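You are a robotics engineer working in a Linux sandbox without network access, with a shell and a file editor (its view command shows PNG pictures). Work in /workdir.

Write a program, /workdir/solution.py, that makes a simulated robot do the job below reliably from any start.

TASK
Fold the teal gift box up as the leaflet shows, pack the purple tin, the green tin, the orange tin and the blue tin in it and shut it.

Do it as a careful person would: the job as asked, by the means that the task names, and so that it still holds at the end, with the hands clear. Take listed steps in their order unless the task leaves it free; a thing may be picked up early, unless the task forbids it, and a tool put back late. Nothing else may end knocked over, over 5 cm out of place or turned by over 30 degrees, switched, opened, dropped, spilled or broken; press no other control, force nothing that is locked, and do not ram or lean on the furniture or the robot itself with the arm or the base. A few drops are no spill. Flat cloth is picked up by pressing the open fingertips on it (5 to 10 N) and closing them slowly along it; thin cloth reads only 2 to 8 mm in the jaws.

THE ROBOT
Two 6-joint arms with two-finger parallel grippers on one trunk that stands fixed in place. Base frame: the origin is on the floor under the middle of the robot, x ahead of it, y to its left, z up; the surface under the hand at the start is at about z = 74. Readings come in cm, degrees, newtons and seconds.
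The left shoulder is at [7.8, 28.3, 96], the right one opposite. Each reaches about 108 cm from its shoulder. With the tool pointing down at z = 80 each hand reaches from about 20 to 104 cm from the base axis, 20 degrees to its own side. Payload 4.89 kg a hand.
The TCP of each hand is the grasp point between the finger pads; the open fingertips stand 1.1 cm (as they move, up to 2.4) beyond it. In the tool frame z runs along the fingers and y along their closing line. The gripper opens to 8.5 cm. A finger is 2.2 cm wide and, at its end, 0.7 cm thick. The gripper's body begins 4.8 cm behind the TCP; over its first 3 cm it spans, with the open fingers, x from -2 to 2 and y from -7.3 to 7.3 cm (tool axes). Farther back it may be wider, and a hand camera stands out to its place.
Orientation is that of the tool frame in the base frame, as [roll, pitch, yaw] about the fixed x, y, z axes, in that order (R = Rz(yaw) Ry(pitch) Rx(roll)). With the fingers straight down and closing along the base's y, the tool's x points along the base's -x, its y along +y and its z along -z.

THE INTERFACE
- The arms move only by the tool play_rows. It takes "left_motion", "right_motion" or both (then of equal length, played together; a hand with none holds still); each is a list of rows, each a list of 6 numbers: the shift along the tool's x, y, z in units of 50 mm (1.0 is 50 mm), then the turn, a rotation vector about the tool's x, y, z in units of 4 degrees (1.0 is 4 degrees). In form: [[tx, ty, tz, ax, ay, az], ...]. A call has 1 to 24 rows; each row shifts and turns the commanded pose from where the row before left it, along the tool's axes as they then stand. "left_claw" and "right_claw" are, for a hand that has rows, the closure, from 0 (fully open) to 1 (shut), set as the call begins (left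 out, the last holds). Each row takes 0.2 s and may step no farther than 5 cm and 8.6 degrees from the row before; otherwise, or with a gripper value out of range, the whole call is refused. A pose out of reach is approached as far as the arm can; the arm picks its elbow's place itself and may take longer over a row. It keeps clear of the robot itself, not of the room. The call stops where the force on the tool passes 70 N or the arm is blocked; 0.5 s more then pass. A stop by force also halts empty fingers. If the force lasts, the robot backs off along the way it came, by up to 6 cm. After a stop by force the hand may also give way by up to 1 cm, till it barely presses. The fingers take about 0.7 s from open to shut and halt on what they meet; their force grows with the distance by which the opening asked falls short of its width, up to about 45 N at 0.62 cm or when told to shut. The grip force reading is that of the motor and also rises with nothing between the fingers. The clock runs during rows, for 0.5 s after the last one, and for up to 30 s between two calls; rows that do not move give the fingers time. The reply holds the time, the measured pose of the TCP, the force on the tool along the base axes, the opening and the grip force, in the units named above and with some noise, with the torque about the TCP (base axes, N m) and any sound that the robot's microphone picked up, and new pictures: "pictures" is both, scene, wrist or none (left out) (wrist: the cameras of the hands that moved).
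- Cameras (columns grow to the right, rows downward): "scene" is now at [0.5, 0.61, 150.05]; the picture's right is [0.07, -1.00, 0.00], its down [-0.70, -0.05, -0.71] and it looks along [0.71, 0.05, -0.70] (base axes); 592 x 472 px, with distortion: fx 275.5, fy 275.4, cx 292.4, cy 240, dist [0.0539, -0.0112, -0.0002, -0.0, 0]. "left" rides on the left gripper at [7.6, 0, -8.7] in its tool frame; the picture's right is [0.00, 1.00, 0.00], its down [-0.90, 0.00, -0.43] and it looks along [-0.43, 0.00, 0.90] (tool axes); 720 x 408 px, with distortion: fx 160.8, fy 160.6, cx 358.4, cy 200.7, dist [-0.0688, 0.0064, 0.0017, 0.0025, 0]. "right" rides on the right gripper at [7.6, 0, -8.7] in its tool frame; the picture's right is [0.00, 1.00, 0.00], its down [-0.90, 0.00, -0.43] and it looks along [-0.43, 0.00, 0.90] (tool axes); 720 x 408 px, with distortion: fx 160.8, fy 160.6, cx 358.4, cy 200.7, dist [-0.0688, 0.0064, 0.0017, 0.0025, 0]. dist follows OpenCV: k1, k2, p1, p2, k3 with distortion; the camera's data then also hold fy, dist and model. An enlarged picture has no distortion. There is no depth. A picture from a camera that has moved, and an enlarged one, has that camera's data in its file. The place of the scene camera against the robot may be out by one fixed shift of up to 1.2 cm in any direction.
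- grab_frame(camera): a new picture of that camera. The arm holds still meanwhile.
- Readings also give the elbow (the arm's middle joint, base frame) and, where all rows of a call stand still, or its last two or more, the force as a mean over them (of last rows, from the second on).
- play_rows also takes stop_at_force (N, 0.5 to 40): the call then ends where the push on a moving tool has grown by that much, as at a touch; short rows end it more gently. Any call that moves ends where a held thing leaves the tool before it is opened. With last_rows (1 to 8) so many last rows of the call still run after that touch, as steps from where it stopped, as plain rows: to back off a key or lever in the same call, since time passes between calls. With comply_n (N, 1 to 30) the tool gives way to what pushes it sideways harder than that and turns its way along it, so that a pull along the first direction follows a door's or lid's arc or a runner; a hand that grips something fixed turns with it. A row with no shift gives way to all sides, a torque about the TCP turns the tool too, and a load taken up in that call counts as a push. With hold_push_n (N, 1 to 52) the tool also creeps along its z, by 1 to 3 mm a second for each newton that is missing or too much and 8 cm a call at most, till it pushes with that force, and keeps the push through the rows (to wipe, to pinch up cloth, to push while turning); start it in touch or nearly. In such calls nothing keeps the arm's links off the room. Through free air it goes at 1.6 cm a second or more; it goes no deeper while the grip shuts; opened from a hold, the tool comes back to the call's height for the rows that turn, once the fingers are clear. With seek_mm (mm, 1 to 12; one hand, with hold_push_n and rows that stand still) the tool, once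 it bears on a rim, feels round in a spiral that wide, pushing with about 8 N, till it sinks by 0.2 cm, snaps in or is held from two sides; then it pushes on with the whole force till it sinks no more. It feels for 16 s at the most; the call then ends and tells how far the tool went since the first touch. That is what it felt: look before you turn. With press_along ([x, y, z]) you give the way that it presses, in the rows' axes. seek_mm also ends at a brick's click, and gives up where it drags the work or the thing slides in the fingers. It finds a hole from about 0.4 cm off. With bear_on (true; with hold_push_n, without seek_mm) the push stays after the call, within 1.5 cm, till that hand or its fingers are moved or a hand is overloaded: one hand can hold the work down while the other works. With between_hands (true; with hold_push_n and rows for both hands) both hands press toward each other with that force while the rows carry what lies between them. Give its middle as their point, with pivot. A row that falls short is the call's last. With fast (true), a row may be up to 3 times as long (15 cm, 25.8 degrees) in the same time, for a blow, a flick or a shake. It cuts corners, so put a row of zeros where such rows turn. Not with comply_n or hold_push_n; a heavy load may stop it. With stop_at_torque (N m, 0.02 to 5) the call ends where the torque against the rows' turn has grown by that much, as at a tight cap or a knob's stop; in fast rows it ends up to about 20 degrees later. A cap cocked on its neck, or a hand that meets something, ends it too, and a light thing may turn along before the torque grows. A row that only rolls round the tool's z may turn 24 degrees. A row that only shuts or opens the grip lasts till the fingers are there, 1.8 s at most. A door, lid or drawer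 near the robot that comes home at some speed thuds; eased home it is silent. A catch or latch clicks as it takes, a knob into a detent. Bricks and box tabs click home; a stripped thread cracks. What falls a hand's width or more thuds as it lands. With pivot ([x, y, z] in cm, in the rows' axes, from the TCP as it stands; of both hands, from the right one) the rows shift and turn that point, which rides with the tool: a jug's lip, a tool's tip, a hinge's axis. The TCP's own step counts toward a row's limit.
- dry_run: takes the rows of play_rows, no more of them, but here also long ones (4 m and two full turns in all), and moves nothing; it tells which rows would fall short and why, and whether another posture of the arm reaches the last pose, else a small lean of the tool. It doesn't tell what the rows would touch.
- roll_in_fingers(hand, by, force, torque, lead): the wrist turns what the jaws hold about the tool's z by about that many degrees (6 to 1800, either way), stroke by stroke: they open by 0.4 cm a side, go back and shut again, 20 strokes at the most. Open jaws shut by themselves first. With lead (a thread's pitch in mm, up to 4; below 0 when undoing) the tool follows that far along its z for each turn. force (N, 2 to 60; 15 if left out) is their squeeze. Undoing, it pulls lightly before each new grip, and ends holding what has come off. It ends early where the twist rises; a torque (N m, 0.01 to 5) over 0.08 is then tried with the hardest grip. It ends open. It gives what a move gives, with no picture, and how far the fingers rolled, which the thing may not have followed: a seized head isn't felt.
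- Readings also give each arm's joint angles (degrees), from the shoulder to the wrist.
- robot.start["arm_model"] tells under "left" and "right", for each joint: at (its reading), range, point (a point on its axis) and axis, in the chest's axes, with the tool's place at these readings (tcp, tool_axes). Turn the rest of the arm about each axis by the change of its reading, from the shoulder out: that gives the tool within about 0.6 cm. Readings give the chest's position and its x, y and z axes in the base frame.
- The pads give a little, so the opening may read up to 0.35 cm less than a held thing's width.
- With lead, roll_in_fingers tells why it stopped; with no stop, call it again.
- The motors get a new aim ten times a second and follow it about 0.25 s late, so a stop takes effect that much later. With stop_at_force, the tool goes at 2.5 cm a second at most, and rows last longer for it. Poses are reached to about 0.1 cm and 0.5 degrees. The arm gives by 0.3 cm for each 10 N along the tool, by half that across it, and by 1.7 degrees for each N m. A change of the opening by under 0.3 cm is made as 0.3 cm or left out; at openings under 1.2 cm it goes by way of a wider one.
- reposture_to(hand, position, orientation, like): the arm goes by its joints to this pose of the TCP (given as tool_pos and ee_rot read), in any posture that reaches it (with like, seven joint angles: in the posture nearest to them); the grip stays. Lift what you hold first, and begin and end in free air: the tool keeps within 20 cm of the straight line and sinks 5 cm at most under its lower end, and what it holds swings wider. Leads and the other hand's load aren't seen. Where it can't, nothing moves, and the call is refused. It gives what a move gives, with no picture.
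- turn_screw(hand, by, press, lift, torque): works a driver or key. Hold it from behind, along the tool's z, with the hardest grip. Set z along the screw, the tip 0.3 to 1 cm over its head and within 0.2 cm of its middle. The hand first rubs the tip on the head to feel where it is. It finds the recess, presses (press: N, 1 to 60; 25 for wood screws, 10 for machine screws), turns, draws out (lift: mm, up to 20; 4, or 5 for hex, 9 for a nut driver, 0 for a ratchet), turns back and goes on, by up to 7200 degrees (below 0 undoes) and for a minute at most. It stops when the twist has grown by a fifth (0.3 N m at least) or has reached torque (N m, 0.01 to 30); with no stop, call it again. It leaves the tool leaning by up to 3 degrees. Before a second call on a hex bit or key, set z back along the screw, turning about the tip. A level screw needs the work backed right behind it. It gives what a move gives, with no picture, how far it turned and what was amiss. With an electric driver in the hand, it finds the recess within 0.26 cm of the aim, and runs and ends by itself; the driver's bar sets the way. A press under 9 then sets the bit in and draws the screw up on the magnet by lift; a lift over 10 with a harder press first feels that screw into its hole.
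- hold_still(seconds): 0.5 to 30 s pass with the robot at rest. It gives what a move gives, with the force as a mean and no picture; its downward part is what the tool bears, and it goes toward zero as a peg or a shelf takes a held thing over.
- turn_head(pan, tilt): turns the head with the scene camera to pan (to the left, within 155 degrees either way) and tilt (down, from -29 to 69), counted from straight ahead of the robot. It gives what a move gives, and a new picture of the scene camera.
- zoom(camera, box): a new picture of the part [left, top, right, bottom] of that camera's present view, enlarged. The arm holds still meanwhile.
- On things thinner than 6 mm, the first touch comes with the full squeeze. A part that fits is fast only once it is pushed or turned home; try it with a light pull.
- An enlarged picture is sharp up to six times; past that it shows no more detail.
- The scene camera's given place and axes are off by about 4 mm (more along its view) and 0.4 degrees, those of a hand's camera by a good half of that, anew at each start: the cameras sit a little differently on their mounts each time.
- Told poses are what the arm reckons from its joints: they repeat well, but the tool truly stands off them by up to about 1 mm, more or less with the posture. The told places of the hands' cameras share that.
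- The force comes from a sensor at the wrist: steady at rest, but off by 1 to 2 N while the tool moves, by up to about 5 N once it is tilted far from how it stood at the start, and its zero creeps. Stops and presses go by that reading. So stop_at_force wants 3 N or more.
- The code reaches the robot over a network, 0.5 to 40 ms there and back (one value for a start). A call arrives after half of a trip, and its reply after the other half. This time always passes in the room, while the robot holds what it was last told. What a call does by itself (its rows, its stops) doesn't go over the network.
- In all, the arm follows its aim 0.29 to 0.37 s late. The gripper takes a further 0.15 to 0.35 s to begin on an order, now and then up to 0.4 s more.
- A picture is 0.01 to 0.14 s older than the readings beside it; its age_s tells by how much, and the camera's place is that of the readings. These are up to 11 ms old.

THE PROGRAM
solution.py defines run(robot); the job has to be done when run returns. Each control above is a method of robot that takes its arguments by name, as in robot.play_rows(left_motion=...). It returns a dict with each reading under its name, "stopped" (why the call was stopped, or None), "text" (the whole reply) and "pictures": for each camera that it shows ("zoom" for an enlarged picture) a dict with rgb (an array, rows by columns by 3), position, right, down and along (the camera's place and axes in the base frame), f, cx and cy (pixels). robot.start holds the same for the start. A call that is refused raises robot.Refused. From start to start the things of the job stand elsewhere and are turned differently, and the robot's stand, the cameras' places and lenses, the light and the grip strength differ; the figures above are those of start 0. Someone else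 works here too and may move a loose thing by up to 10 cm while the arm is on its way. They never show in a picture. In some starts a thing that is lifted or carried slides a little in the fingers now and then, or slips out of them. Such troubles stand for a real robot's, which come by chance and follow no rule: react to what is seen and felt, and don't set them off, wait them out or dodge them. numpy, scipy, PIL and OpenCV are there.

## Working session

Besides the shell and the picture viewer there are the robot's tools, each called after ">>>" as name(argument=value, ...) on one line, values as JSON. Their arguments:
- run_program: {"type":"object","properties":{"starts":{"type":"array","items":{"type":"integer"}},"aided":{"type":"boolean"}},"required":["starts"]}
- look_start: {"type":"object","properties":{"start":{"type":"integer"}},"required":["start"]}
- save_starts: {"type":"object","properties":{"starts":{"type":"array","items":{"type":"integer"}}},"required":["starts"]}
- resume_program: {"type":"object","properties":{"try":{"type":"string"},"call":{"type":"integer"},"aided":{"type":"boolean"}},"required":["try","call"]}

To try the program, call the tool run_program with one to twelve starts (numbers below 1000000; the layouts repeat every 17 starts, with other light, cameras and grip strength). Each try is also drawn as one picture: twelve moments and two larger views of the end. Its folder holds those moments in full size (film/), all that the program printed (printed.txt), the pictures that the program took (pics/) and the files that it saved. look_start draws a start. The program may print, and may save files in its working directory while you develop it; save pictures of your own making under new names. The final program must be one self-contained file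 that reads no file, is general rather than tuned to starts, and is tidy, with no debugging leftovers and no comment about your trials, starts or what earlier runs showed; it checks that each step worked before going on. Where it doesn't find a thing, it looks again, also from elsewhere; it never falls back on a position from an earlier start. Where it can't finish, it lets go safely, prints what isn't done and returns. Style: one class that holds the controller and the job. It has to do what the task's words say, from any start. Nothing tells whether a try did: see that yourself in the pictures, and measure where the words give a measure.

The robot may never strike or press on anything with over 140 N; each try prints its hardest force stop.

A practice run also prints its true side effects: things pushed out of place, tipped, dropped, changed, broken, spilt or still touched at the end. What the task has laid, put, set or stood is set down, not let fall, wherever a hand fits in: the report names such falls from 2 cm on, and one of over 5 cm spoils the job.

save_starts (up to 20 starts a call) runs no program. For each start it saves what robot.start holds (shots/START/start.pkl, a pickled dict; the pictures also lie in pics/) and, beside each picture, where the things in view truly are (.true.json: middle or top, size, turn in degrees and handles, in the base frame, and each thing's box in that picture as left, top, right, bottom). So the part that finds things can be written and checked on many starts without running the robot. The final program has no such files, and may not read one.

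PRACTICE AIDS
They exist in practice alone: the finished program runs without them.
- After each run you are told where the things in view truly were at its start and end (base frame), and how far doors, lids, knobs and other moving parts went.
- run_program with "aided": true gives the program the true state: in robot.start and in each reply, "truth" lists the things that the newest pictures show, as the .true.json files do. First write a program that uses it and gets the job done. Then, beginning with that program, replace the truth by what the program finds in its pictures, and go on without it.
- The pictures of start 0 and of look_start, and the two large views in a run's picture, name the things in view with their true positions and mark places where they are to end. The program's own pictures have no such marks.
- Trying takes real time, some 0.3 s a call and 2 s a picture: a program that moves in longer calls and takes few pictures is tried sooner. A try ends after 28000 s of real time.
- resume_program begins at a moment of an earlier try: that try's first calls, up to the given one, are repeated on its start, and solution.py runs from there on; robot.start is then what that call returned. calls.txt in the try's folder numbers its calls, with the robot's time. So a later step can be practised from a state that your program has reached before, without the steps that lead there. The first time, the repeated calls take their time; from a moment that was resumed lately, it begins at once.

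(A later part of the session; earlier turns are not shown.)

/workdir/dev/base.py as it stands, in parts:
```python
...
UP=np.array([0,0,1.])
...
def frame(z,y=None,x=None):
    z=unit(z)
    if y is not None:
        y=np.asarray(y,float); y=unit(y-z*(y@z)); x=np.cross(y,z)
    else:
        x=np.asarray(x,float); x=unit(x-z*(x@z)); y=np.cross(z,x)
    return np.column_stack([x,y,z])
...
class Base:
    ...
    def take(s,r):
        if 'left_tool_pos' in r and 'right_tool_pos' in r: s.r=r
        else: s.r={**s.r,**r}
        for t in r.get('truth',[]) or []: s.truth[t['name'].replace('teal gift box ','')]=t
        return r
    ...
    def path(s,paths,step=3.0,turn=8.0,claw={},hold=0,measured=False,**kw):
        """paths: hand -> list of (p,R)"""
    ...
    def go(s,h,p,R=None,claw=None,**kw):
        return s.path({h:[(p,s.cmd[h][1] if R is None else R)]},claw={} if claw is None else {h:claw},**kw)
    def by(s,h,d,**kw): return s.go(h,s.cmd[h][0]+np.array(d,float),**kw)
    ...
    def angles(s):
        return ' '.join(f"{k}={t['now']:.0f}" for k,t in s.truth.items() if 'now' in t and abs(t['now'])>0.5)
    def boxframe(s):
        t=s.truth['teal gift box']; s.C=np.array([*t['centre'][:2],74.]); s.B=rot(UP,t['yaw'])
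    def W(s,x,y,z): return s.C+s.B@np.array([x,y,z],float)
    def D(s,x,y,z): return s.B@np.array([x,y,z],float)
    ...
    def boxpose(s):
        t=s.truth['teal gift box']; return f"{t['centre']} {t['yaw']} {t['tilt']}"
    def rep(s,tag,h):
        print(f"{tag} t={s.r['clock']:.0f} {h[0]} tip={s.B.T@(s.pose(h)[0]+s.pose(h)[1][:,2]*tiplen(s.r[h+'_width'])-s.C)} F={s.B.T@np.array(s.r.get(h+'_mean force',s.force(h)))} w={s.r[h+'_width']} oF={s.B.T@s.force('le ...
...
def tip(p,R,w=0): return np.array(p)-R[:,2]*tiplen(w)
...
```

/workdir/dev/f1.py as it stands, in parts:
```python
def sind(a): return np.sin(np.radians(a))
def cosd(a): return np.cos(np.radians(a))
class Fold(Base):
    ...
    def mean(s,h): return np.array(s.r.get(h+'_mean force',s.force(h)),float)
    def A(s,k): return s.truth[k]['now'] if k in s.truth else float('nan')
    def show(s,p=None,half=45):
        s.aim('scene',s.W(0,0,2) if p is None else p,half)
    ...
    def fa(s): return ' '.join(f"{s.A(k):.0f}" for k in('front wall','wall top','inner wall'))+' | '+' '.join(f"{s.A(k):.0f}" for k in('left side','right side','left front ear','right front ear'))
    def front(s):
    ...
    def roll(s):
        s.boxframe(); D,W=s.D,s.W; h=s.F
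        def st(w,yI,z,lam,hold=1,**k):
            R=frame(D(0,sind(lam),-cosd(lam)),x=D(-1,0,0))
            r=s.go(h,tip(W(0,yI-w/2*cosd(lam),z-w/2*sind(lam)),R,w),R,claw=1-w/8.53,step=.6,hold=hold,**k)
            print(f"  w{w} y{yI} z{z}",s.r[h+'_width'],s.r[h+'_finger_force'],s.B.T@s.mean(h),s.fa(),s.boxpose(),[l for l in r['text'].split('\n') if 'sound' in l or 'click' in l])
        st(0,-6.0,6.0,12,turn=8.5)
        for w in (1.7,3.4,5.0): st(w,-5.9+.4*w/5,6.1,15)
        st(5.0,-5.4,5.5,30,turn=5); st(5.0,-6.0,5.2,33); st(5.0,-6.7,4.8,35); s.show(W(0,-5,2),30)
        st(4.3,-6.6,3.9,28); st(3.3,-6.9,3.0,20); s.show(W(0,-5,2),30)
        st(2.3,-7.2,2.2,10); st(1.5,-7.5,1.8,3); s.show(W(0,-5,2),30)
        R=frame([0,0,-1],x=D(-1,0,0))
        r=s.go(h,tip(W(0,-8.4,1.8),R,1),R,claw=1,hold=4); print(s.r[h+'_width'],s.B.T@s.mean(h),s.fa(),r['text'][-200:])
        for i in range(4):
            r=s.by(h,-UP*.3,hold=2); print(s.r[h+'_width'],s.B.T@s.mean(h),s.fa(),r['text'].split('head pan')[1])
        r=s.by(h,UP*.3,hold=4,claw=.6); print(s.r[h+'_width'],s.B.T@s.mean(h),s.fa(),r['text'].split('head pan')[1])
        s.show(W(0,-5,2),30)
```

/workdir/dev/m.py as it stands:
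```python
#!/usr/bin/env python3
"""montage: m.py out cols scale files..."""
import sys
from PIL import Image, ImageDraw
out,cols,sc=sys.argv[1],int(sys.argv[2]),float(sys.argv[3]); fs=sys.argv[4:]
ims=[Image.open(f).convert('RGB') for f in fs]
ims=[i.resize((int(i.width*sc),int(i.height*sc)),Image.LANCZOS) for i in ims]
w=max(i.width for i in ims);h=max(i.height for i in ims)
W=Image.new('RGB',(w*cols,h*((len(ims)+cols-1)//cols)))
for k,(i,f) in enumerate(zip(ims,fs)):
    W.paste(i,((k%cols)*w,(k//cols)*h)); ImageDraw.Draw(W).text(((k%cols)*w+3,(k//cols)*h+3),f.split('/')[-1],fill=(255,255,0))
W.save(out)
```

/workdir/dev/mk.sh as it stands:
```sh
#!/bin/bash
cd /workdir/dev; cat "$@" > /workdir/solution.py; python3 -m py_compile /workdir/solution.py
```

View /workdir/runs/032_start3/film.png

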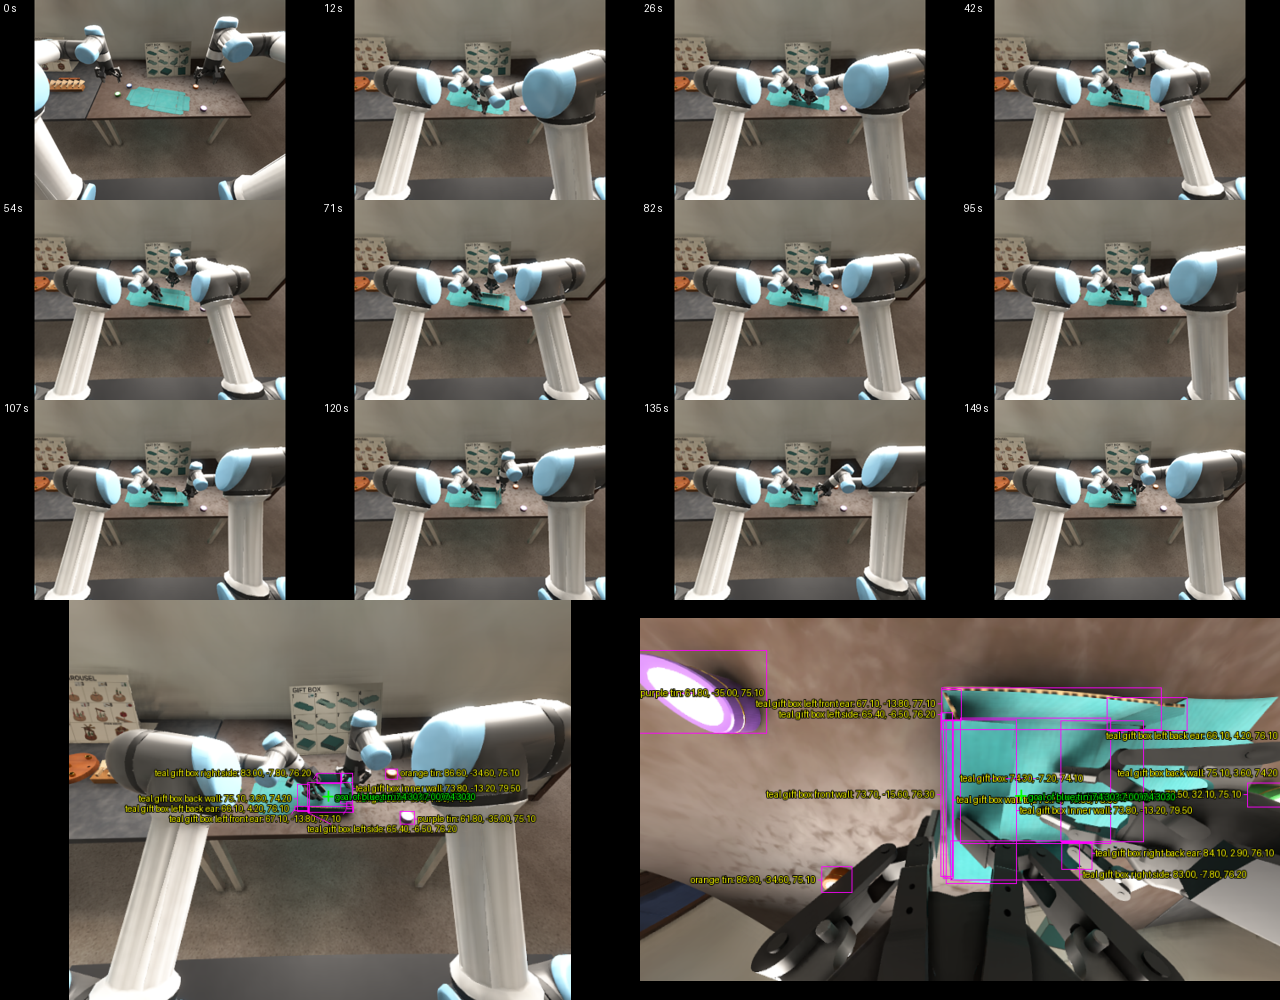

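```bash
cd /workdir; python3 dev/m.py pics/a.png 2 0.9 runs/027_start3/pics/079_zoom.png runs/027_start3/pics/083_zoom.png runs/027_start3/pics/086_zoom.png runs/027_start3/pics/094_zoom.png; cat shots/3/pics/*scene*.true.json 2>/dev/null | head -c 3500; ls shots/3 shots/3/*
```

```text
{"time_s": 0.0, "things": [{"name": "teal gift box", "centre": [71.8, -8.5, 74.1], "size": [16.3, 17.3, 0.3], "yaw": -13.0, "tilt": 0, "foot_top_z": [74.0, 74.3], "box": [282, 217, 340, 259]}, {"name": "purple tin", "centre": [61.8, -35.0, 75.1], "size": [4.6, 4.6, 2.2], "yaw": 94.0, "tilt": 0, "foot_top_z": [74.0, 76.2], "box": [390, 249, 407, 264]}, {"name": "teal gift box inside", "top": [71.8, -8.3, 74.3], "size": [13.6, 13.6], "yaw": -13.0}, {"name": "green tin", "centre": [78.5, 32.1, 75.1], "size": [4.6, 4.6, 2.2], "yaw": -63.0, "tilt": 0, "foot_top_z": [74.0, 76.2], "box": [189, 216, 204, 229]}, {"name": "orange tin", "centre": [86.6, -34.6, 75.1], "size": [4.6, 4.6, 2.2], "yaw": -85.0, "tilt": 0, "foot_top_z": [74.0, 76.2], "box": [373, 199, 387, 211]}, {"name": "blue tin", "centre": [89.0, 24.0, 75.1], "size": [4.6, 4.6, 2.2], "yaw": -32.0, "tilt": 0, "foot_top_z": [74.0, 76.2], "box": [217, 197, 230, 209]}, {"name": "teal gift box left lid wing", "centre": [67.7, 14.5, 74.1], "handles": [[66.9, 15.7, 74.1]], "moves": "turns", "axis": [0.23, 0.97, 0.0], "pivot": [69.2, 13.9, 74.1], "now": 0.0, "shut_open": [90.0, 0.0], "box": [225, 240, 268, 253]}, {"name": "teal gift box lid flap", "centre": [79.0, 21.6, 74.1], "handles": [[79.2, 22.6, 74.1]], "moves": "turns", "axis": [0.97, -0.23, 0.0], "pivot": [78.6, 20.0, 74.1], "now": 0.0, "shut_open": [90.0, 0.0], "box": [215, 211, 238, 238]}, {"name": "teal gift box lid", "centre": [76.7, 12.1, 74.1], "moves": "turns", "axis": [0.97, -0.23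, 0.0], "pivot": [74.8, 4.1, 74.1], "now": 0.0, "shut_open": [90.0, 0.0], "box": [223, 210, 281, 247]}, {"name": "teal gift box left front ear", "centre": [59.2, -16.8, 74.1], "handles": [[59.6, -19.1, 74.1]], "moves": "turns", "axis": [-0.97, 0.23, 0.0], "pivot": [59.8, -14.2, 74.1], "now": -0.0, "shut_open": [90.0, 0.0], "box": [332, 260, 351, 271]}, {"name": "teal gift box inner wall", "centre": [68.1, -23.8, 74.1], "handles": [[67.8, -25.1, 74.1]], "moves": "turns", "axis": [-0.97, 0.23, 0.0], "pivot": [68.6, -21.8, 74.1], "now": 0.0, "shut_open": [90.0, 0.0], "box": [350, 227, 367, 263]}, {"name": "teal gift box wall top", "centre": [68.7, -21.4, 74.1], "moves": "turns", "axis": [-0.97, 0.23, 0.0], "pivot": [68.8, -21.1, 74.1], "now": -0.0, "shut_open": [90.0, 0.0], "box": [349, 227, 354, 261]}, {"name": "teal gift box front wall", "centre": [69.3, -19.0, 74.1], "moves": "turns", "axis": [-0.97, 0.23, 0.0], "pivot": [69.8, -16.9, 74.1], "now": -0.0, "shut_open": [90.0, 0.0], "box": [335, 224, 353, 262]}, {"name": "teal gift box left back ear", "centre": [64.3, 4.4, 74.1], "handles": [[65.6, 5.9, 74.1]], "moves": "turns", "axis": [0.97, -0.23, 0.0], "pivot": [63.6, 2.0, 74.1], "now": 0.0, "shut_open": [90.0, 0.0], "box": [266, 249, 283, 260]}, {"name": "teal gift box right lid wing", "centre": [85.9, 10.2, 74.1], "handles": [[87.1, 10.8, 74.1]], "moves": "turns", "axis": [-0.23, -0.97, 0.0], "pivot": [84.2, 10.3, 74.1], "now": 0.0, "shut_open": [90.0, 0.0], "box": [241, 204, 280, 216]}, {"name": "teal gift box back wall", "centre": [74.3, 2.0, 74.1], "moves": "turns", "axis": [0.97, -0.23, 0.0], "pivot": [73.8, -0.1, 74.1], "now": -0.0, "shut_open": [90.0, 0.0], "box": [269, 216, 292, 250]}]}shots/3/start.pkl

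shots/3:
pics
start.pkl

shots/3/pics:
000_left.json
000_left.png
000_left.true.json
000_right.json
000_right.png
000_right.true.json
000_scene.json
000_scene.png
000_scene.true.json
```

View /workdir/pics/a.png

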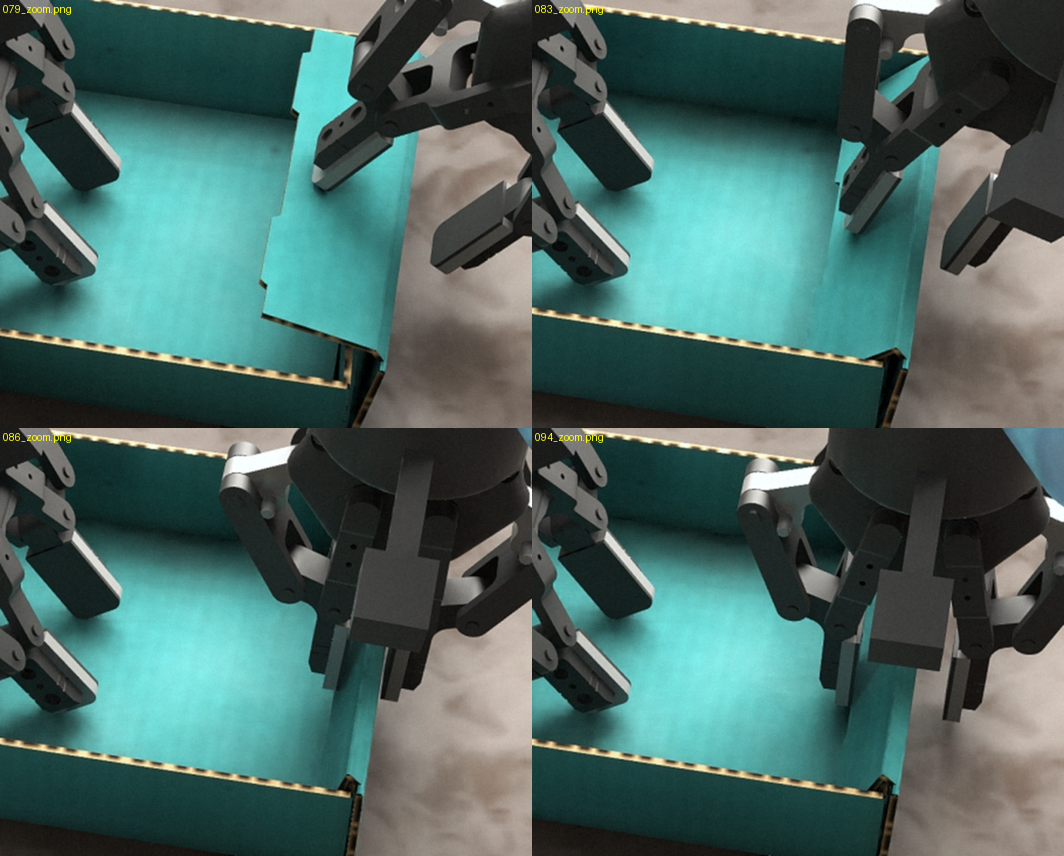

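```bash
cd /workdir; sed -n 1,45p runs/032_start3/calls.txt | cut -c1-110
```

```text
1 3.5 s play_rows
2 4.7 s play_rows
3 7.2 s play_rows
4 10.8 s play_rows
5 12.5 s play_rows
6 14.5 s play_rows
7 15.8 s play_rows
8 17.0 s play_rows
9 19.1 s play_rows
10 22.3 s play_rows
11 26.0 s play_rows
12 27.2 s play_rows
13 28.5 s play_rows
14 37.0 s hold_still
15 39.2 s play_rows
16 42.3 s play_rows
17 44.0 s play_rows
18 46.0 s play_rows
19 47.3 s play_rows
20 48.5 s play_rows
21 50.6 s play_rows
22 54.0 s play_rows
23 57.6 s play_rows
24 58.9 s play_rows
25 60.1 s play_rows
26 61.4 s play_rows
27 62.6 s play_rows
28 71.2 s hold_still
29 74.3 s play_rows
30 77.4 s play_rows
31 78.8 s play_rows
32 82.5 s play_rows
33 86.0 s hold_still
34 88.2 s play_rows
35 89.7 s play_rows
36 91.1 s play_rows
37 94.8 s play_rows
38 98.3 s hold_still
39 100.6 s play_rows
40 103.2 s play_rows
41 104.9 s play_rows
42 106.9 s play_rows
43 108.2 s play_rows
44 110.2 s play_rows
45 113.6 s play_rows
```

```bash
cd /workdir/dev; cat > f2.py <<'EOF'
class Fold2(Fold):
    def ear(s,h,sx,sy,top=150,wait=3,z=1.2,r=4.0,lean=13):
        s.boxframe(); D,W=s.D,s.W
        sn='left' if sx<0 else 'right'; name=sn+(' front ear' if sy<0 else ' back ear')
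        a=s.A(sn+' side'); assert a>55
        H=W(sx*(8.1+z/np.tan(np.radians(a))),sy*8.4,z)
        def at(e,gap=0,up=0):
            d=D(-sx*sind(e),sy*cosd(e),0); n=D(sx*cosd(e),sy*sind(e),0)
            R=frame(-UP*cosd(lean)-n*sind(lean),x=D(-1,0,0))
            hw=1.1*abs(n@R[:,0])+1.25*abs(n@R[:,1])
            return tip(H+d*r+n*(hw+.135+gap)+UP*up,R),R
        s.path({h:[at(0,1.5,6)]},claw={h:1},step=4.5)
        s.path({h:[at(0,1.5)]},hold=2); F0=s.mean(h)
        for e0,e1 in((0,30),(30,70),(70,top)):
            s.path({h:[at(e) for e in np.linspace(e0,e1,int((e1-e0)/12)+2)]},hold=2); print('  ear',e1,s.A(name),s.B.T@(s.mean(h)-F0),s.A(sn+' side'))
        if wait: s.take(s.robot.hold_still(seconds=wait))
        s.path({h:[at(e) for e in np.linspace(top,65,6)]+[at(65,0,5)]}); print('  rest:',s.angles(),s.boxpose(),s.r['clock'])
EOF
cat > r.py <<'EOF'
def run(robot):
    b=Fold2(robot); b.boxframe()
    b.ear('right',1,-1,top=140); b.ear('right',-1,-1,top=140)
    b.front(); b.show(b.W(0,-5,2),30)
EOF
./mk.sh base.py f1.py f2.py r.py
```

```text
(no output)
```

>>> resume_program(try="032_start3", call=29, aided=true)

```text
start 3: the program ran to its end; ended at 127 s after 29 calls; force stops 0; side effects: wj box is still touched; wj box inner is still touched; picture: runs/033_start3/film.png
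truly, at the start (base frame, cm): teal gift box middle [71.8, -8.5, 74.1], turned -13.0 degrees; purple tin middle [61.8, -35.0, 75.1], turned 94.0 degrees; teal gift box inside top [71.8, -8.3, 74.3], turned -13.0 degrees; green tin middle [78.5, 32.1, 75.1], turned -63.0 degrees; orange tin middle [86.6, -34.6, 75.1], turned -85.0 degrees; blue tin middle [89.0, 24.0, 75.1], turned -32.0 degrees; teal gift box left lid wing middle [67.7, 14.5, 74.1], turned to 0.0 degrees (shut 90.0, open 0.0); teal gift box lid flap middle [79.0, 21.6, 74.1], turned to 0.0 degrees (shut 90.0, open 0.0); teal gift box lid middle [76.7, 12.1, 74.1], turned to 0.0 degrees (shut 90.0, open 0.0); teal gift box left front ear middle [59.2, -16.8, 74.1], turned to -0.0 degrees (shut 90.0, open 0.0); teal gift box inner wall middle [68.1, -23.8, 74.1], turned to 0.0 degrees (shut 90.0, open 0.0); teal gift box wall top middle [68.7, -21.4, 74.1], turned to -0.0 degrees (shut 90.0, open 0.0); teal gift box front wall middle [69.3, -19.0, 74.1], turned to -0.0 degrees (shut 90.0, open 0.0); teal gift box left back ear middle [64.3, 4.4, 74.1], turned to 0.0 degrees (shut 90.0, open 0.0); teal gift box right lid wing middle [85.9, 10.2, 74.1], turned to 0.0 degrees (shut 90.0, open 0.0); teal gift box back wall middle [74.3, 2.0, 74.1], turned to -0.0 degrees (shut 90.0, open 0.0)
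truly, at the end (base frame, cm): teal gift box middle [72.3, -8.4, 74.1], turned -13.0 degrees; purple tin middle [61.8, -35.0, 75.1], turned 94.0 degrees; teal gift box inside top [72.3, -8.2, 74.3], turned -13.0 degrees; orange tin middle [86.6, -34.6, 75.1], turned -85.0 degrees; teal gift box inner wall middle [70.9, -14.4, 79.9], turned to 30.2 degrees (shut 90.0, open 0.0); teal gift box wall top middle [70.4, -16.4, 78.7], turned to 34.1 degrees (shut 90.0, open 0.0); teal gift box back wall middle [74.8, 2.2, 74.1], turned to 0.4 degrees (shut 90.0, open 0.0); teal gift box front wall middle [70.3, -16.7, 76.3], turned to 91.9 degrees (shut 90.0, open 0.0); teal gift box left front ear middle [64.7, -14.7, 76.8], turned to 97.6 degrees (shut 90.0, open 0.0); teal gift box left back ear middle [66.4, 4.1, 76.2], turned to -0.6 degrees (shut 90.0, open 0.0); teal gift box left side middle [63.9, -6.4, 76.3], turned to 77.7 degrees (shut 90.0, open 0.0); teal gift box right side middle [80.6, -10.3, 76.3], turned to 79.2 degrees (shut 90.0, open 0.0); teal gift box right back ear middle [83.4, 0.1, 76.2], turned to -8.0 degrees (shut 90.0, open 0.0); teal gift box lid middle [77.1, 12.2, 74.2], turned to -0.4 degrees (shut 90.0, open 0.0); teal gift box left lid wing middle [68.1, 14.6, 74.2], turned to -0.0 degrees (shut 90.0, open 0.0); teal gift box right lid wing middle [86.3, 10.3, 74.2], turned to -0.0 degrees (shut 90.0, open 0.0)
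truly, parts that move: teal gift box left lid wing turns from 90 (shut) to 0 (open) degrees: 0 at the start, 0 to 0 on the way, -0 at the end; teal gift box lid flap turns from 90 (shut) to 0 (open) degrees: 0 at the start, 0 to 0 on the way, 0 at the end; teal gift box lid turns from 90 (shut) to 0 (open) degrees: 0 at the start, -0.4 to 0 on the way, -0.4 at the end; teal gift box left front ear turns from 90 (shut) to 0 (open) degrees: -0 at the start, -14.9 to 130.8 on the way, 97.6 at the end; teal gift box inner wall turns from 90 (shut) to 0 (open) degrees: 0 at the start, 0 to 32.6 on the way, 30.2 at the end; teal gift box wall top turns from 90 (shut) to 0 (open) degrees: -0 at the start, -0 to 34.1 on the way, 34.1 at the end; teal gift box front wall turns from 90 (shut) to 0 (open) degrees: -0 at the start, -0.2 to 91.9 on the way, 91.9 at the end; teal gift box left back ear turns from 90 (shut) to 0 (open) degrees: 0 at the start, -14.9 to 0.6 on the way, -0.6 at the end
  ear 30 24.3 [ 0.53  0.42 -0.25] 85.3
  ear 70 64.8 [0.35 0.05 0.36] 86.0
  ear 140 133.7 [-0.16 -0.49  0.04] 84.4
  rest: right side=83 left back ear=-1 left side=84 right back ear=-8 right front ear=76 [72.2, -8.5, 74.1] -13.0 0 89.2
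  ear 30 26.9 [-1.80 -0.05 -0.29] 84.0
  ear 70 65.2 [-1.03 -0.05  0.14] 84.5
  ear 140 130.8 [-0.42 -0.45  0.76] 82.9
  rest: right side=83 left back ear=-1 left side=82 right back ear=-8 right front ear=76 left front ear=74 [72.2, -8.5, 74.1] -13.0 0 104.2
  crack (N5 Z6 u-0.13 z-0.02) (N17 Z9 u-0.31 z-0.01) -> N10.1 Z5.6 right side=83 left back ear=-1 left side=82 right back ear=-8 right front ear=76 wall top=22 inner wall=29 left front ear=74
  cracked 1 6 10 | 82 83 74 76
  in [ -2.09 -19.63   7.67] -0 11 19 | 82 83 74 76
   (30, 40, 2.3) [ 1.06 -3.83  0.61] 14 30 33 | 82 83 74 76 [72.3, -8.4, 74.1] -13.0 0
   (60, 28, 2.2) [-0.49 -3.05  1.66] 44 32 31 | 80 81 76 78 [72.3, -8.4, 74.1] -13.0 0
   (88, 15, 1.8) [ 0.18 -1.93  0.84] 74 25 23 | 78 79 85 86 [72.3, -8.4, 74.1] -13.0 0
   (90, 70, 1.3) [-0.12 -2.17  3.86] 92 34 30 | 78 79 98 99 [72.3, -8.4, 74.1] -13.0 0
```

```bash
cd /workdir/dev; cat >> f2.py <<'EOF'
    def snd(s,r): return [l for l in r['text'].split('\n') if 'sound' in l or 'click' in l or 'hear' in l]
    def press(s):
        s.boxframe(); D,W=s.D,s.W; h=s.F; u=D(0,-1,0)
        s.rep('now',h); F0=np.zeros(3)
        def st(y,z,lam=0):
            R=frame(D(0,sind(lam),-cosd(lam)),x=u)
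            r=s.go(h,tip(W(0,y,z)+R[:,0]*1.1,R),R,step=.5,hold=2); print(f'  y{y} z{z}',s.B.T@s.mean(h),s.fa(),s.snd(r))
        st(-6.8,5.6); st(-7.0,5.0); st(-7.1,4.5); st(-7.1,4.0); st(-7.1,3.5);st(-7.1,3.0); s.rep('now',h); s.show(W(0,-5,2),30)
EOF
cat > r.py <<'EOF'
def run(robot):
    b=Fold2(robot); b.boxframe()
    b.press()
EOF
./mk.sh base.py f1.py f2.py r.py; tail -2 ../runs/033_start3/calls.txt
```

```text
57 126.6 s play_rows
58 126.6 s zoom
```

>>> resume_program(try="033_start3", call=57, aided=true)

```text
start 3: the program ran to its end; ended at 135 s after 10 calls; force stops 0; side effects: wj box is still touched; wj box roll is still touched; wj box inner is still touched; picture: runs/034_start3/film.png
truly, at the start (base frame, cm): teal gift box middle [71.8, -8.5, 74.1], turned -13.0 degrees; purple tin middle [61.8, -35.0, 75.1], turned 94.0 degrees; teal gift box inside top [71.8, -8.3, 74.3], turned -13.0 degrees; green tin middle [78.5, 32.1, 75.1], turned -63.0 degrees; orange tin middle [86.6, -34.6, 75.1], turned -85.0 degrees; blue tin middle [89.0, 24.0, 75.1], turned -32.0 degrees; teal gift box left lid wing middle [67.7, 14.5, 74.1], turned to 0.0 degrees (shut 90.0, open 0.0); teal gift box lid flap middle [79.0, 21.6, 74.1], turned to 0.0 degrees (shut 90.0, open 0.0); teal gift box lid middle [76.7, 12.1, 74.1], turned to 0.0 degrees (shut 90.0, open 0.0); teal gift box left front ear middle [59.2, -16.8, 74.1], turned to -0.0 degrees (shut 90.0, open 0.0); teal gift box inner wall middle [68.1, -23.8, 74.1], turned to 0.0 degrees (shut 90.0, open 0.0); teal gift box wall top middle [68.7, -21.4, 74.1], turned to -0.0 degrees (shut 90.0, open 0.0); teal gift box front wall middle [69.3, -19.0, 74.1], turned to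 -0.0 degrees (shut 90.0, open 0.0); teal gift box left back ear middle [64.3, 4.4, 74.1], turned to 0.0 degrees (shut 90.0, open 0.0); teal gift box right lid wing middle [85.9, 10.2, 74.1], turned to 0.0 degrees (shut 90.0, open 0.0); teal gift box back wall middle [74.3, 2.0, 74.1], turned to -0.0 degrees (shut 90.0, open 0.0)
truly, at the end (base frame, cm): teal gift box middle [72.3, -8.4, 74.1], turned -13.0 degrees; purple tin middle [61.8, -35.0, 75.1], turned 94.0 degrees; teal gift box inside top [72.3, -8.2, 74.3], turned -13.0 degrees; orange tin middle [86.6, -34.6, 75.1], turned -85.0 degrees; teal gift box wall top middle [70.2, -17.3, 78.4], turned to 92.7 degrees (shut 90.0, open 0.0); teal gift box inner wall middle [70.8, -14.9, 78.3], turned to 14.5 degrees (shut 90.0, open 0.0); teal gift box front wall middle [70.2, -17.2, 76.3], turned to 78.3 degrees (shut 90.0, open 0.0); teal gift box back wall middle [74.8, 2.2, 74.2], turned to 0.4 degrees (shut 90.0, open 0.0); teal gift box right front ear middle [75.7, -17.8, 76.3], turned to 88.8 degrees (shut 90.0, open 0.0); teal gift box left front ear middle [65.1, -15.3, 76.3], turned to 88.8 degrees (shut 90.0, open 0.0); teal gift box left back ear middle [66.8, 4.0, 76.3], turned to -0.6 degrees (shut 90.0, open 0.0); teal gift box left side middle [64.4, -6.5, 76.3], turned to 89.8 degrees (shut 90.0, open 0.0); teal gift box right side middle [80.3, -10.2, 76.3], turned to 89.8 degrees (shut 90.0, open 0.0); teal gift box right back ear middle [83.0, 0.1, 76.3], turned to -8.0 degrees (shut 90.0, open 0.0); teal gift box lid middle [77.1, 12.2, 74.2], turned to -0.5 degrees (shut 90.0, open 0.0); teal gift box left lid wing middle [68.1, 14.6, 74.2], turned to -0.0 degrees (shut 90.0, open 0.0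)
truly, parts that move: teal gift box left lid wing turns from 90 (shut) to 0 (open) degrees: 0 at the start, 0 to 0 on the way, -0 at the end; teal gift box lid flap turns from 90 (shut) to 0 (open) degrees: 0 at the start, 0 to 0 on the way, 0 at the end; teal gift box lid turns from 90 (shut) to 0 (open) degrees: 0 at the start, -0.5 to 0 on the way, -0.5 at the end; teal gift box left front ear turns from 90 (shut) to 0 (open) degrees: -0 at the start, -0.5 to 130.8 on the way, 88.8 at the end; teal gift box inner wall turns from 90 (shut) to 0 (open) degrees: 0 at the start, 0 to 52.4 on the way, 14.5 at the end; teal gift box wall top turns from 90 (shut) to 0 (open) degrees: -0 at the start, -0 to 92.7 on the way, 92.7 at the end; teal gift box front wall turns from 90 (shut) to 0 (open) degrees: -0 at the start, -0.2 to 91.9 on the way, 78.3 at the end; teal gift box left back ear turns from 90 (shut) to 0 (open) degrees: 0 at the start, -0.6 to 0 on the way, -0.6 at the end
now t=127 r tip=[-0.03 -6.63  6.26] F=[ 0.97 -1.84  3.93] w=0.0 oF=[-1.33  3.08 38.90] | inner wall=30 wall top=34 front wall=92 right front ear=99 left front ear=98 left back ear=-1 left side=78 right side=79 right back ear=-8 [72.3, -8.4, 74.1] -13.0 0
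  y-6.8 z5.6 [0.65 1.40 7.15] 88 38 32 | 78 79 94 93 []
  y-7.0 z5.0 [-0.20  3.12  9.42] 84 43 47 | 79 79 88 88 []
  y-7.1 z4.5 [-1.76  4.89 15.38] 84 43 52 | 80 80 88 88 []
  y-7.1 z4.0 [-4.40  3.25 25.54] 84 44 52 | 80 80 88 88 []
  y-7.1 z3.5 [-6.57  1.78 33.98] 81 66 35 | 84 84 88 88 []
  y-7.1 z3.0 [-7.02 -0.87 37.54] 78 93 14 | 90 90 89 89 []
now t=135 r tip=[ 0.05 -8.09  4.55] F=[-7.02 -0.87 37.54] w=0.0 oF=[ 1.26  2.55 39.30] | inner wall=14 wall top=93 front wall=78 right front ear=89 left front ear=89 left back ear=-1 left side=90 right side=90 right back ear=-8 [72.3, -8.4, 74.1] -13.0 0
```

```bash
cd /workdir/dev; cat >> f2.py <<'EOF'
    def st(s,w,yI,z,lam,hold=1,**k):
        D,W=s.D,s.W; h=s.F
        R=frame(D(0,sind(lam),-cosd(lam)),x=D(-1,0,0))
        r=s.go(h,tip(W(0,yI-w/2*cosd(lam),z-w/2*sind(lam)),R,w),R,claw=1-w/8.53,step=.6,hold=hold,**k)
        print(f"  w{w} y{yI} z{z}",s.r[h+'_width'],s.r[h+'_finger_force'],s.B.T@s.mean(h),s.fa(),s.snd(r))
    def roll2(s):
        s.boxframe(); D,W=s.D,s.W; h=s.F; st=s.st
        s.go(h,tip(W(0,-7.8,5.0),s.cmd[h][1]),hold=2); print(s.fa())
        st(0,-7.0,5.1,12,turn=8.5)
        for w in (1.7,3.4,5.0): st(w,-7.0+.6*w/5,5.1,15)
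        st(5.0,-6.4,4.8,30,turn=5); st(5.0,-6.5,4.4,35); s.show(W(0,-5,2),30)
        st(4.3,-6.5,3.7,28); st(3.3,-6.9,2.9,20)
        st(2.3,-7.2,2.2,10); st(1.5,-7.5,1.8,3); s.show(W(0,-5,2),30)
        R=frame([0,0,-1],x=D(-1,0,0))
        r=s.go(h,tip(W(0,-8.4,1.8),R,1),R,claw=1,hold=4); print(s.r[h+'_width'],s.B.T@s.mean(h),s.fa(),s.snd(r))
        for i in range(3):
            r=s.by(h,-UP*.3,hold=2); print(s.r[h+'_width'],s.B.T@s.mean(h),s.fa(),s.snd(r))
        r=s.by(h,UP*.3,hold=4,claw=.6); print(s.r[h+'_width'],s.B.T@s.mean(h),s.fa(),s.snd(r))
        s.show(W(0,-5,2),30)
EOF
cat > r.py <<'EOF'
def run(robot):
    b=Fold2(robot); b.boxframe()
    b.roll2()
EOF
./mk.sh base.py f1.py f2.py r.py; tail -2 ../runs/034_start3/calls.txt
```

```text
66 135.0 s play_rows
67 135.0 s zoom
```

>>> resume_program(try="034_start3", call=66, aided=true)

```text
start 3: the program ran to its end; ended at 159 s after 22 calls; force stops 0; side effects: wj box is still touched; wj box inner is still touched; picture: runs/035_start3/film.png
truly, at the start (base frame, cm): teal gift box middle [71.8, -8.5, 74.1], turned -13.0 degrees; purple tin middle [61.8, -35.0, 75.1], turned 94.0 degrees; teal gift box inside top [71.8, -8.3, 74.3], turned -13.0 degrees; green tin middle [78.5, 32.1, 75.1], turned -63.0 degrees; orange tin middle [86.6, -34.6, 75.1], turned -85.0 degrees; blue tin middle [89.0, 24.0, 75.1], turned -32.0 degrees; teal gift box left lid wing middle [67.7, 14.5, 74.1], turned to 0.0 degrees (shut 90.0, open 0.0); teal gift box lid flap middle [79.0, 21.6, 74.1], turned to 0.0 degrees (shut 90.0, open 0.0); teal gift box lid middle [76.7, 12.1, 74.1], turned to 0.0 degrees (shut 90.0, open 0.0); teal gift box left front ear middle [59.2, -16.8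, 74.1], turned to -0.0 degrees (shut 90.0, open 0.0); teal gift box inner wall middle [68.1, -23.8, 74.1], turned to 0.0 degrees (shut 90.0, open 0.0); teal gift box wall top middle [68.7, -21.4, 74.1], turned to -0.0 degrees (shut 90.0, open 0.0); teal gift box front wall middle [69.3, -19.0, 74.1], turned to -0.0 degrees (shut 90.0, open 0.0); teal gift box left back ear middle [64.3, 4.4, 74.1], turned to 0.0 degrees (shut 90.0, open 0.0); teal gift box right lid wing middle [85.9, 10.2, 74.1], turned to 0.0 degrees (shut 90.0, open 0.0); teal gift box back wall middle [74.3, 2.0, 74.1], turned to -0.0 degrees (shut 90.0, open 0.0)
truly, at the end (base frame, cm): teal gift box middle [72.3, -8.5, 74.1], turned -13.0 degrees; purple tin middle [61.8, -35.0, 75.1], turned 94.0 degrees; teal gift box inside top [72.4, -8.3, 74.3], turned -13.0 degrees; orange tin middle [86.6, -34.6, 75.1], turned -85.0 degrees; teal gift box front wall middle [70.3, -16.9, 76.3], turned to 88.5 degrees (shut 90.0, open 0.0); teal gift box inner wall middle [70.6, -15.6, 76.5], turned to 69.0 degrees (shut 90.0, open 0.0); teal gift box wall top middle [70.4, -16.6, 78.4], turned to 91.1 degrees (shut 90.0, open 0.0); teal gift box left front ear middle [65.1, -15.3, 76.3], turned to 89.5 degrees (shut 90.0, open 0.0); teal gift box right front ear middle [75.7, -17.8, 76.3], turned to 89.5 degrees (shut 90.0, open 0.0); teal gift box back wall middle [74.8, 2.1, 74.2], turned to 0.5 degrees (shut 90.0, open 0.0); teal gift box left back ear middle [66.8, 3.9, 76.3], turned to -0.5 degrees (shut 90.0, open 0.0); teal gift box left side middle [64.4, -6.6, 76.3], turned to 89.7 degrees (shut 90.0, open 0.0); teal gift box right side middle [80.3, -10.3, 76.3], turned to 89.8 degrees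 (shut 90.0, open 0.0); teal gift box right back ear middle [83.0, 0.1, 76.3], turned to -8.0 degrees (shut 90.0, open 0.0); teal gift box lid middle [77.1, 12.1, 74.2], turned to -0.5 degrees (shut 90.0, open 0.0); teal gift box left lid wing middle [68.1, 14.5, 74.2], turned to -0.0 degrees (shut 90.0, open 0.0)
truly, parts that move: teal gift box left lid wing turns from 90 (shut) to 0 (open) degrees: 0 at the start, 0 to 0 on the way, -0 at the end; teal gift box lid flap turns from 90 (shut) to 0 (open) degrees: 0 at the start, 0 to 0 on the way, 0 at the end; teal gift box lid turns from 90 (shut) to 0 (open) degrees: 0 at the start, -0.5 to 0 on the way, -0.5 at the end; teal gift box left front ear turns from 90 (shut) to 0 (open) degrees: -0 at the start, -0 to 97.6 on the way, 89.5 at the end; teal gift box inner wall turns from 90 (shut) to 0 (open) degrees: 0 at the start, 0 to 69 on the way, 69 at the end; teal gift box wall top turns from 90 (shut) to 0 (open) degrees: -0 at the start, -0 to 96.8 on the way, 91.1 at the end; teal gift box front wall turns from 90 (shut) to 0 (open) degrees: -0 at the start, -0 to 91.9 on the way, 88.5 at the end; teal gift box left back ear turns from 90 (shut) to 0 (open) degrees: 0 at the start, -0.6 to 0 on the way, -0.5 at the end
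78 93 14 | 90 90 89 89
  w0 y-7.0 z5.1 0.0 28.2 [ 4.02  1.24 14.80] 88 97 31 | 90 90 89 89 []
  w1.7 y-6.796 z5.1 2.03 3.5 [ 6.06  0.89 10.80] 86 92 30 | 90 90 89 89 []
  w3.4 y-6.592 z5.1 3.77 4.4 [2.26 5.76 8.40] 83 82 41 | 90 90 89 89 []
  w5.0 y-6.4 z5.1 4.99 1.1 [0.72 0.88 4.80] 83 81 43 | 90 90 89 89 []
  w5.0 y-6.4 z4.8 5.05 3.0 [1.41 4.12 5.10] 84 81 47 | 90 90 89 89 []
  w5.0 y-6.5 z4.4 5.13 5.5 [ 0.16  3.73 11.10] 84 79 54 | 90 90 89 89 []
  w4.3 y-6.5 z3.7 4.35 1.2 [0.97 2.89 6.30] 88 95 53 | 90 90 90 90 []
  w3.3 y-6.9 z2.9 3.36 3.4 [0.35 4.70 6.70] 88 97 61 | 90 90 90 90 []
  w2.3 y-7.2 z2.2 2.49 7.6 [-0.68 12.26 13.50] 88 96 62 | 90 90 90 90 []
  w1.5 y-7.5 z1.8 2.2 20.8 [-1.51  9.20 21.00] 88 96 62 | 90 90 90 90 []
2.2 [-2.10 12.46 18.69] 88 95 64 | 90 90 90 90 []
2.15 [-4.36 10.11 26.38] 88 94 66 | 90 90 90 90 []
2.12 [-6.19  9.03 33.12] 88 92 67 | 90 90 90 90 []
2.12 [-7.97  8.06 39.58] 88 92 69 | 90 90 90 90 []
3.48 [-2.08  3.71 14.88] 88 91 69 | 90 90 90 90 []
```

```bash
cd /workdir/dev; cat >> f2.py <<'EOF'
    def roll3(s):
        s.boxframe(); D,W=s.D,s.W; h=s.F; st=s.st
        st(4.0,-5.6,2.2,0); st(4.0,-5.3,0.9,0,hold=3); s.show(W(0,-5,2),30)
        for w in (2.6,2.0,1.5,1.0,0.5,0):
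            st(w,-8.95+max(w,.9),0.9+(2.6-w)*.15,0,hold=3)
        s.show(W(0,-5,2),30)
        for i in range(2):
            r=s.by(h,-UP*.3,hold=2); print(s.r[h+'_width'],s.B.T@s.mean(h),s.fa(),s.snd(r))
        r=s.by(h,UP*.3,hold=4,claw=.5); print(s.r[h+'_width'],s.B.T@s.mean(h),s.fa(),s.snd(r))
        s.show(W(0,-5,2),30)
EOF
cat > r.py <<'EOF'
def run(robot):
    b=Fold2(robot); b.boxframe()
    b.roll3()
EOF
./mk.sh base.py f1.py f2.py r.py; tail -2 ../runs/035_start3/calls.txt
```

```text
87 158.8 s play_rows
88 158.8 s zoom
```

>>> resume_program(try="035_start3", call=87, aided=true)

```text
start 3: the program ran to its end; ended at 176 s after 17 calls; force stops 0; side effects: wj box is still touched; picture: runs/036_start3/film.png
truly, at the start (base frame, cm): teal gift box middle [71.8, -8.5, 74.1], turned -13.0 degrees; purple tin middle [61.8, -35.0, 75.1], turned 94.0 degrees; teal gift box inside top [71.8, -8.3, 74.3], turned -13.0 degrees; green tin middle [78.5, 32.1, 75.1], turned -63.0 degrees; orange tin middle [86.6, -34.6, 75.1], turned -85.0 degrees; blue tin middle [89.0, 24.0, 75.1], turned -32.0 degrees; teal gift box left lid wing middle [67.7, 14.5, 74.1], turned to 0.0 degrees (shut 90.0, open 0.0); teal gift box lid flap middle [79.0, 21.6, 74.1], turned to 0.0 degrees (shut 90.0, open 0.0); teal gift box lid middle [76.7, 12.1, 74.1], turned to 0.0 degrees (shut 90.0, open 0.0); teal gift box left front ear middle [59.2, -16.8, 74.1], turned to -0.0 degrees (shut 90.0, open 0.0); teal gift box inner wall middle [68.1, -23.8, 74.1], turned to 0.0 degrees (shut 90.0, open 0.0); teal gift box wall top middle [68.7, -21.4, 74.1], turned to -0.0 degrees (shut 90.0, open 0.0); teal gift box front wall middle [69.3, -19.0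, 74.1], turned to -0.0 degrees (shut 90.0, open 0.0); teal gift box left back ear middle [64.3, 4.4, 74.1], turned to 0.0 degrees (shut 90.0, open 0.0); teal gift box right lid wing middle [85.9, 10.2, 74.1], turned to 0.0 degrees (shut 90.0, open 0.0); teal gift box back wall middle [74.3, 2.0, 74.1], turned to -0.0 degrees (shut 90.0, open 0.0)
truly, at the end (base frame, cm): teal gift box middle [72.3, -8.5, 74.1], turned -13.0 degrees; purple tin middle [61.8, -35.0, 75.1], turned 94.0 degrees; teal gift box inside top [72.4, -8.3, 74.3], turned -13.0 degrees; orange tin middle [86.6, -34.6, 75.1], turned -85.0 degrees; teal gift box inner wall middle [70.5, -16.2, 76.5], turned to 103.9 degrees (shut 90.0, open 0.0); teal gift box wall top middle [70.4, -16.6, 78.5], turned to 74.9 degrees (shut 90.0, open 0.0); teal gift box front wall middle [70.3, -16.9, 76.3], turned to 89.6 degrees (shut 90.0, open 0.0); teal gift box left front ear middle [65.0, -15.3, 76.4], turned to 89.5 degrees (shut 90.0, open 0.0); teal gift box back wall middle [74.8, 2.1, 74.2], turned to 0.7 degrees (shut 90.0, open 0.0); teal gift box left back ear middle [66.8, 3.9, 76.3], turned to -0.5 degrees (shut 90.0, open 0.0); teal gift box left side middle [64.3, -6.6, 76.3], turned to 88.3 degrees (shut 90.0, open 0.0); teal gift box right side middle [80.3, -10.4, 76.3], turned to 88.3 degrees (shut 90.0, open 0.0); teal gift box right back ear middle [83.1, 0.0, 76.3], turned to -8.0 degrees (shut 90.0, open 0.0); teal gift box lid middle [77.2, 12.1, 74.2], turned to -0.8 degrees (shut 90.0, open 0.0); teal gift box left lid wing middle [68.1, 14.5, 74.2], turned to -0.0 degrees (shut 90.0, open 0.0); teal gift box right lid wing middle [86.3, 10.2, 74.2], turned to -0.0 degrees (shut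 90.0, open 0.0)
truly, parts that move: teal gift box left lid wing turns from 90 (shut) to 0 (open) degrees: 0 at the start, 0 to 0 on the way, -0 at the end; teal gift box lid flap turns from 90 (shut) to 0 (open) degrees: 0 at the start, 0 to 0 on the way, 0 at the end; teal gift box lid turns from 90 (shut) to 0 (open) degrees: 0 at the start, -0.8 to 0 on the way, -0.8 at the end; teal gift box left front ear turns from 90 (shut) to 0 (open) degrees: -0 at the start, -0 to 89.8 on the way, 89.5 at the end; teal gift box inner wall turns from 90 (shut) to 0 (open) degrees: 0 at the start, 0 to 108.6 on the way, 103.9 at the end; teal gift box wall top turns from 90 (shut) to 0 (open) degrees: -0 at the start, -0 to 96.8 on the way, 74.9 at the end; teal gift box front wall turns from 90 (shut) to 0 (open) degrees: -0 at the start, -0 to 90.4 on the way, 89.6 at the end; teal gift box left back ear turns from 90 (shut) to 0 (open) degrees: 0 at the start, -0.6 to 0 on the way, -0.5 at the end
  w4.0 y-5.6 z2.2 4.09 3.6 [ 1.00  8.13 -4.30] 85 76 63 | 90 90 89 90 []
  w4.0 y-5.3 z0.9 4.0 1.3 [-0.11  2.01  1.67] 86 78 63 | 89 89 89 90 []
  w2.6 y-6.35 z0.9 2.75 4.0 [0.17 5.78 0.70] 87 74 82 | 88 88 89 90 []
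  stopped: stopped in row 4 (right hand): the held thing left the tool; the commanded pose is now the measured one
  w2.0 y-6.949999999999999 z0.99 2.03 1.0 [-0.13  4.56 -0.82] 88 79 88 | 88 88 90 90 []
  stopped: stopped in row 5 (right hand): the held thing left the tool; the commanded pose is now the measured one
  w1.5 y-7.449999999999999 z1.065 1.51 1.2 [ 1.03  4.11 -3.04] 89 73 98 | 88 88 90 90 []
  w1.0 y-7.949999999999999 z1.1400000000000001 1.28 8.1 [ 1.98  7.10 -0.46] 89 70 104 | 88 88 90 90 []
  w0.5 y-8.049999999999999 z1.215 0.93 14.2 [ 1.38 -1.43  0.25] 90 72 109 | 88 88 90 90 []
  w0 y-8.049999999999999 z1.29 0.93 14.0 [ 1.58 -6.96 -0.37] 90 72 108 | 88 88 90 90 []
0.93 [-0.16 -8.46  0.78] 90 72 108 | 88 88 90 90 []
0.93 [-1.97 -9.50  7.17] 90 72 108 | 88 88 90 90 []
4.23 [0.82 0.54 0.34] 90 75 104 | 88 88 90 90 []
```

```bash
cd /workdir/dev
cat >> f2.py <<'EOF'
    def home(s):
        s.boxframe(); D,W=s.D,s.W; h=s.F
        R=s.cmd[h][1]
        s.go(h,tip(W(0,-8.3,6.5),R)); s.go(h,tip(W(0,-8.3,5.2),R),claw=1,hold=4)
        for z in (4.2,3.6,3.0,2.5,5.5):
            r=s.go(h,tip(W(0,-8.3,z),R),hold=2,step=.5); print(z,s.B.T@s.mean(h),s.fa(),repr(r['text'].split('head pan')[1]),r['text'][:80].split('\n')[0])
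        s.go(h,tip(W(0,-20,14),R)); s.show(W(0,-5,2),30)
EOF
cat > r.py <<'EOF'
def run(robot):
    b=Fold2(robot); b.boxframe()
    b.home()
EOF
./mk.sh base.py f1.py f2.py r.py; tail -2 ../runs/036_start3/calls.txt
```

```text
103 175.8 s play_rows
104 175.8 s zoom
```

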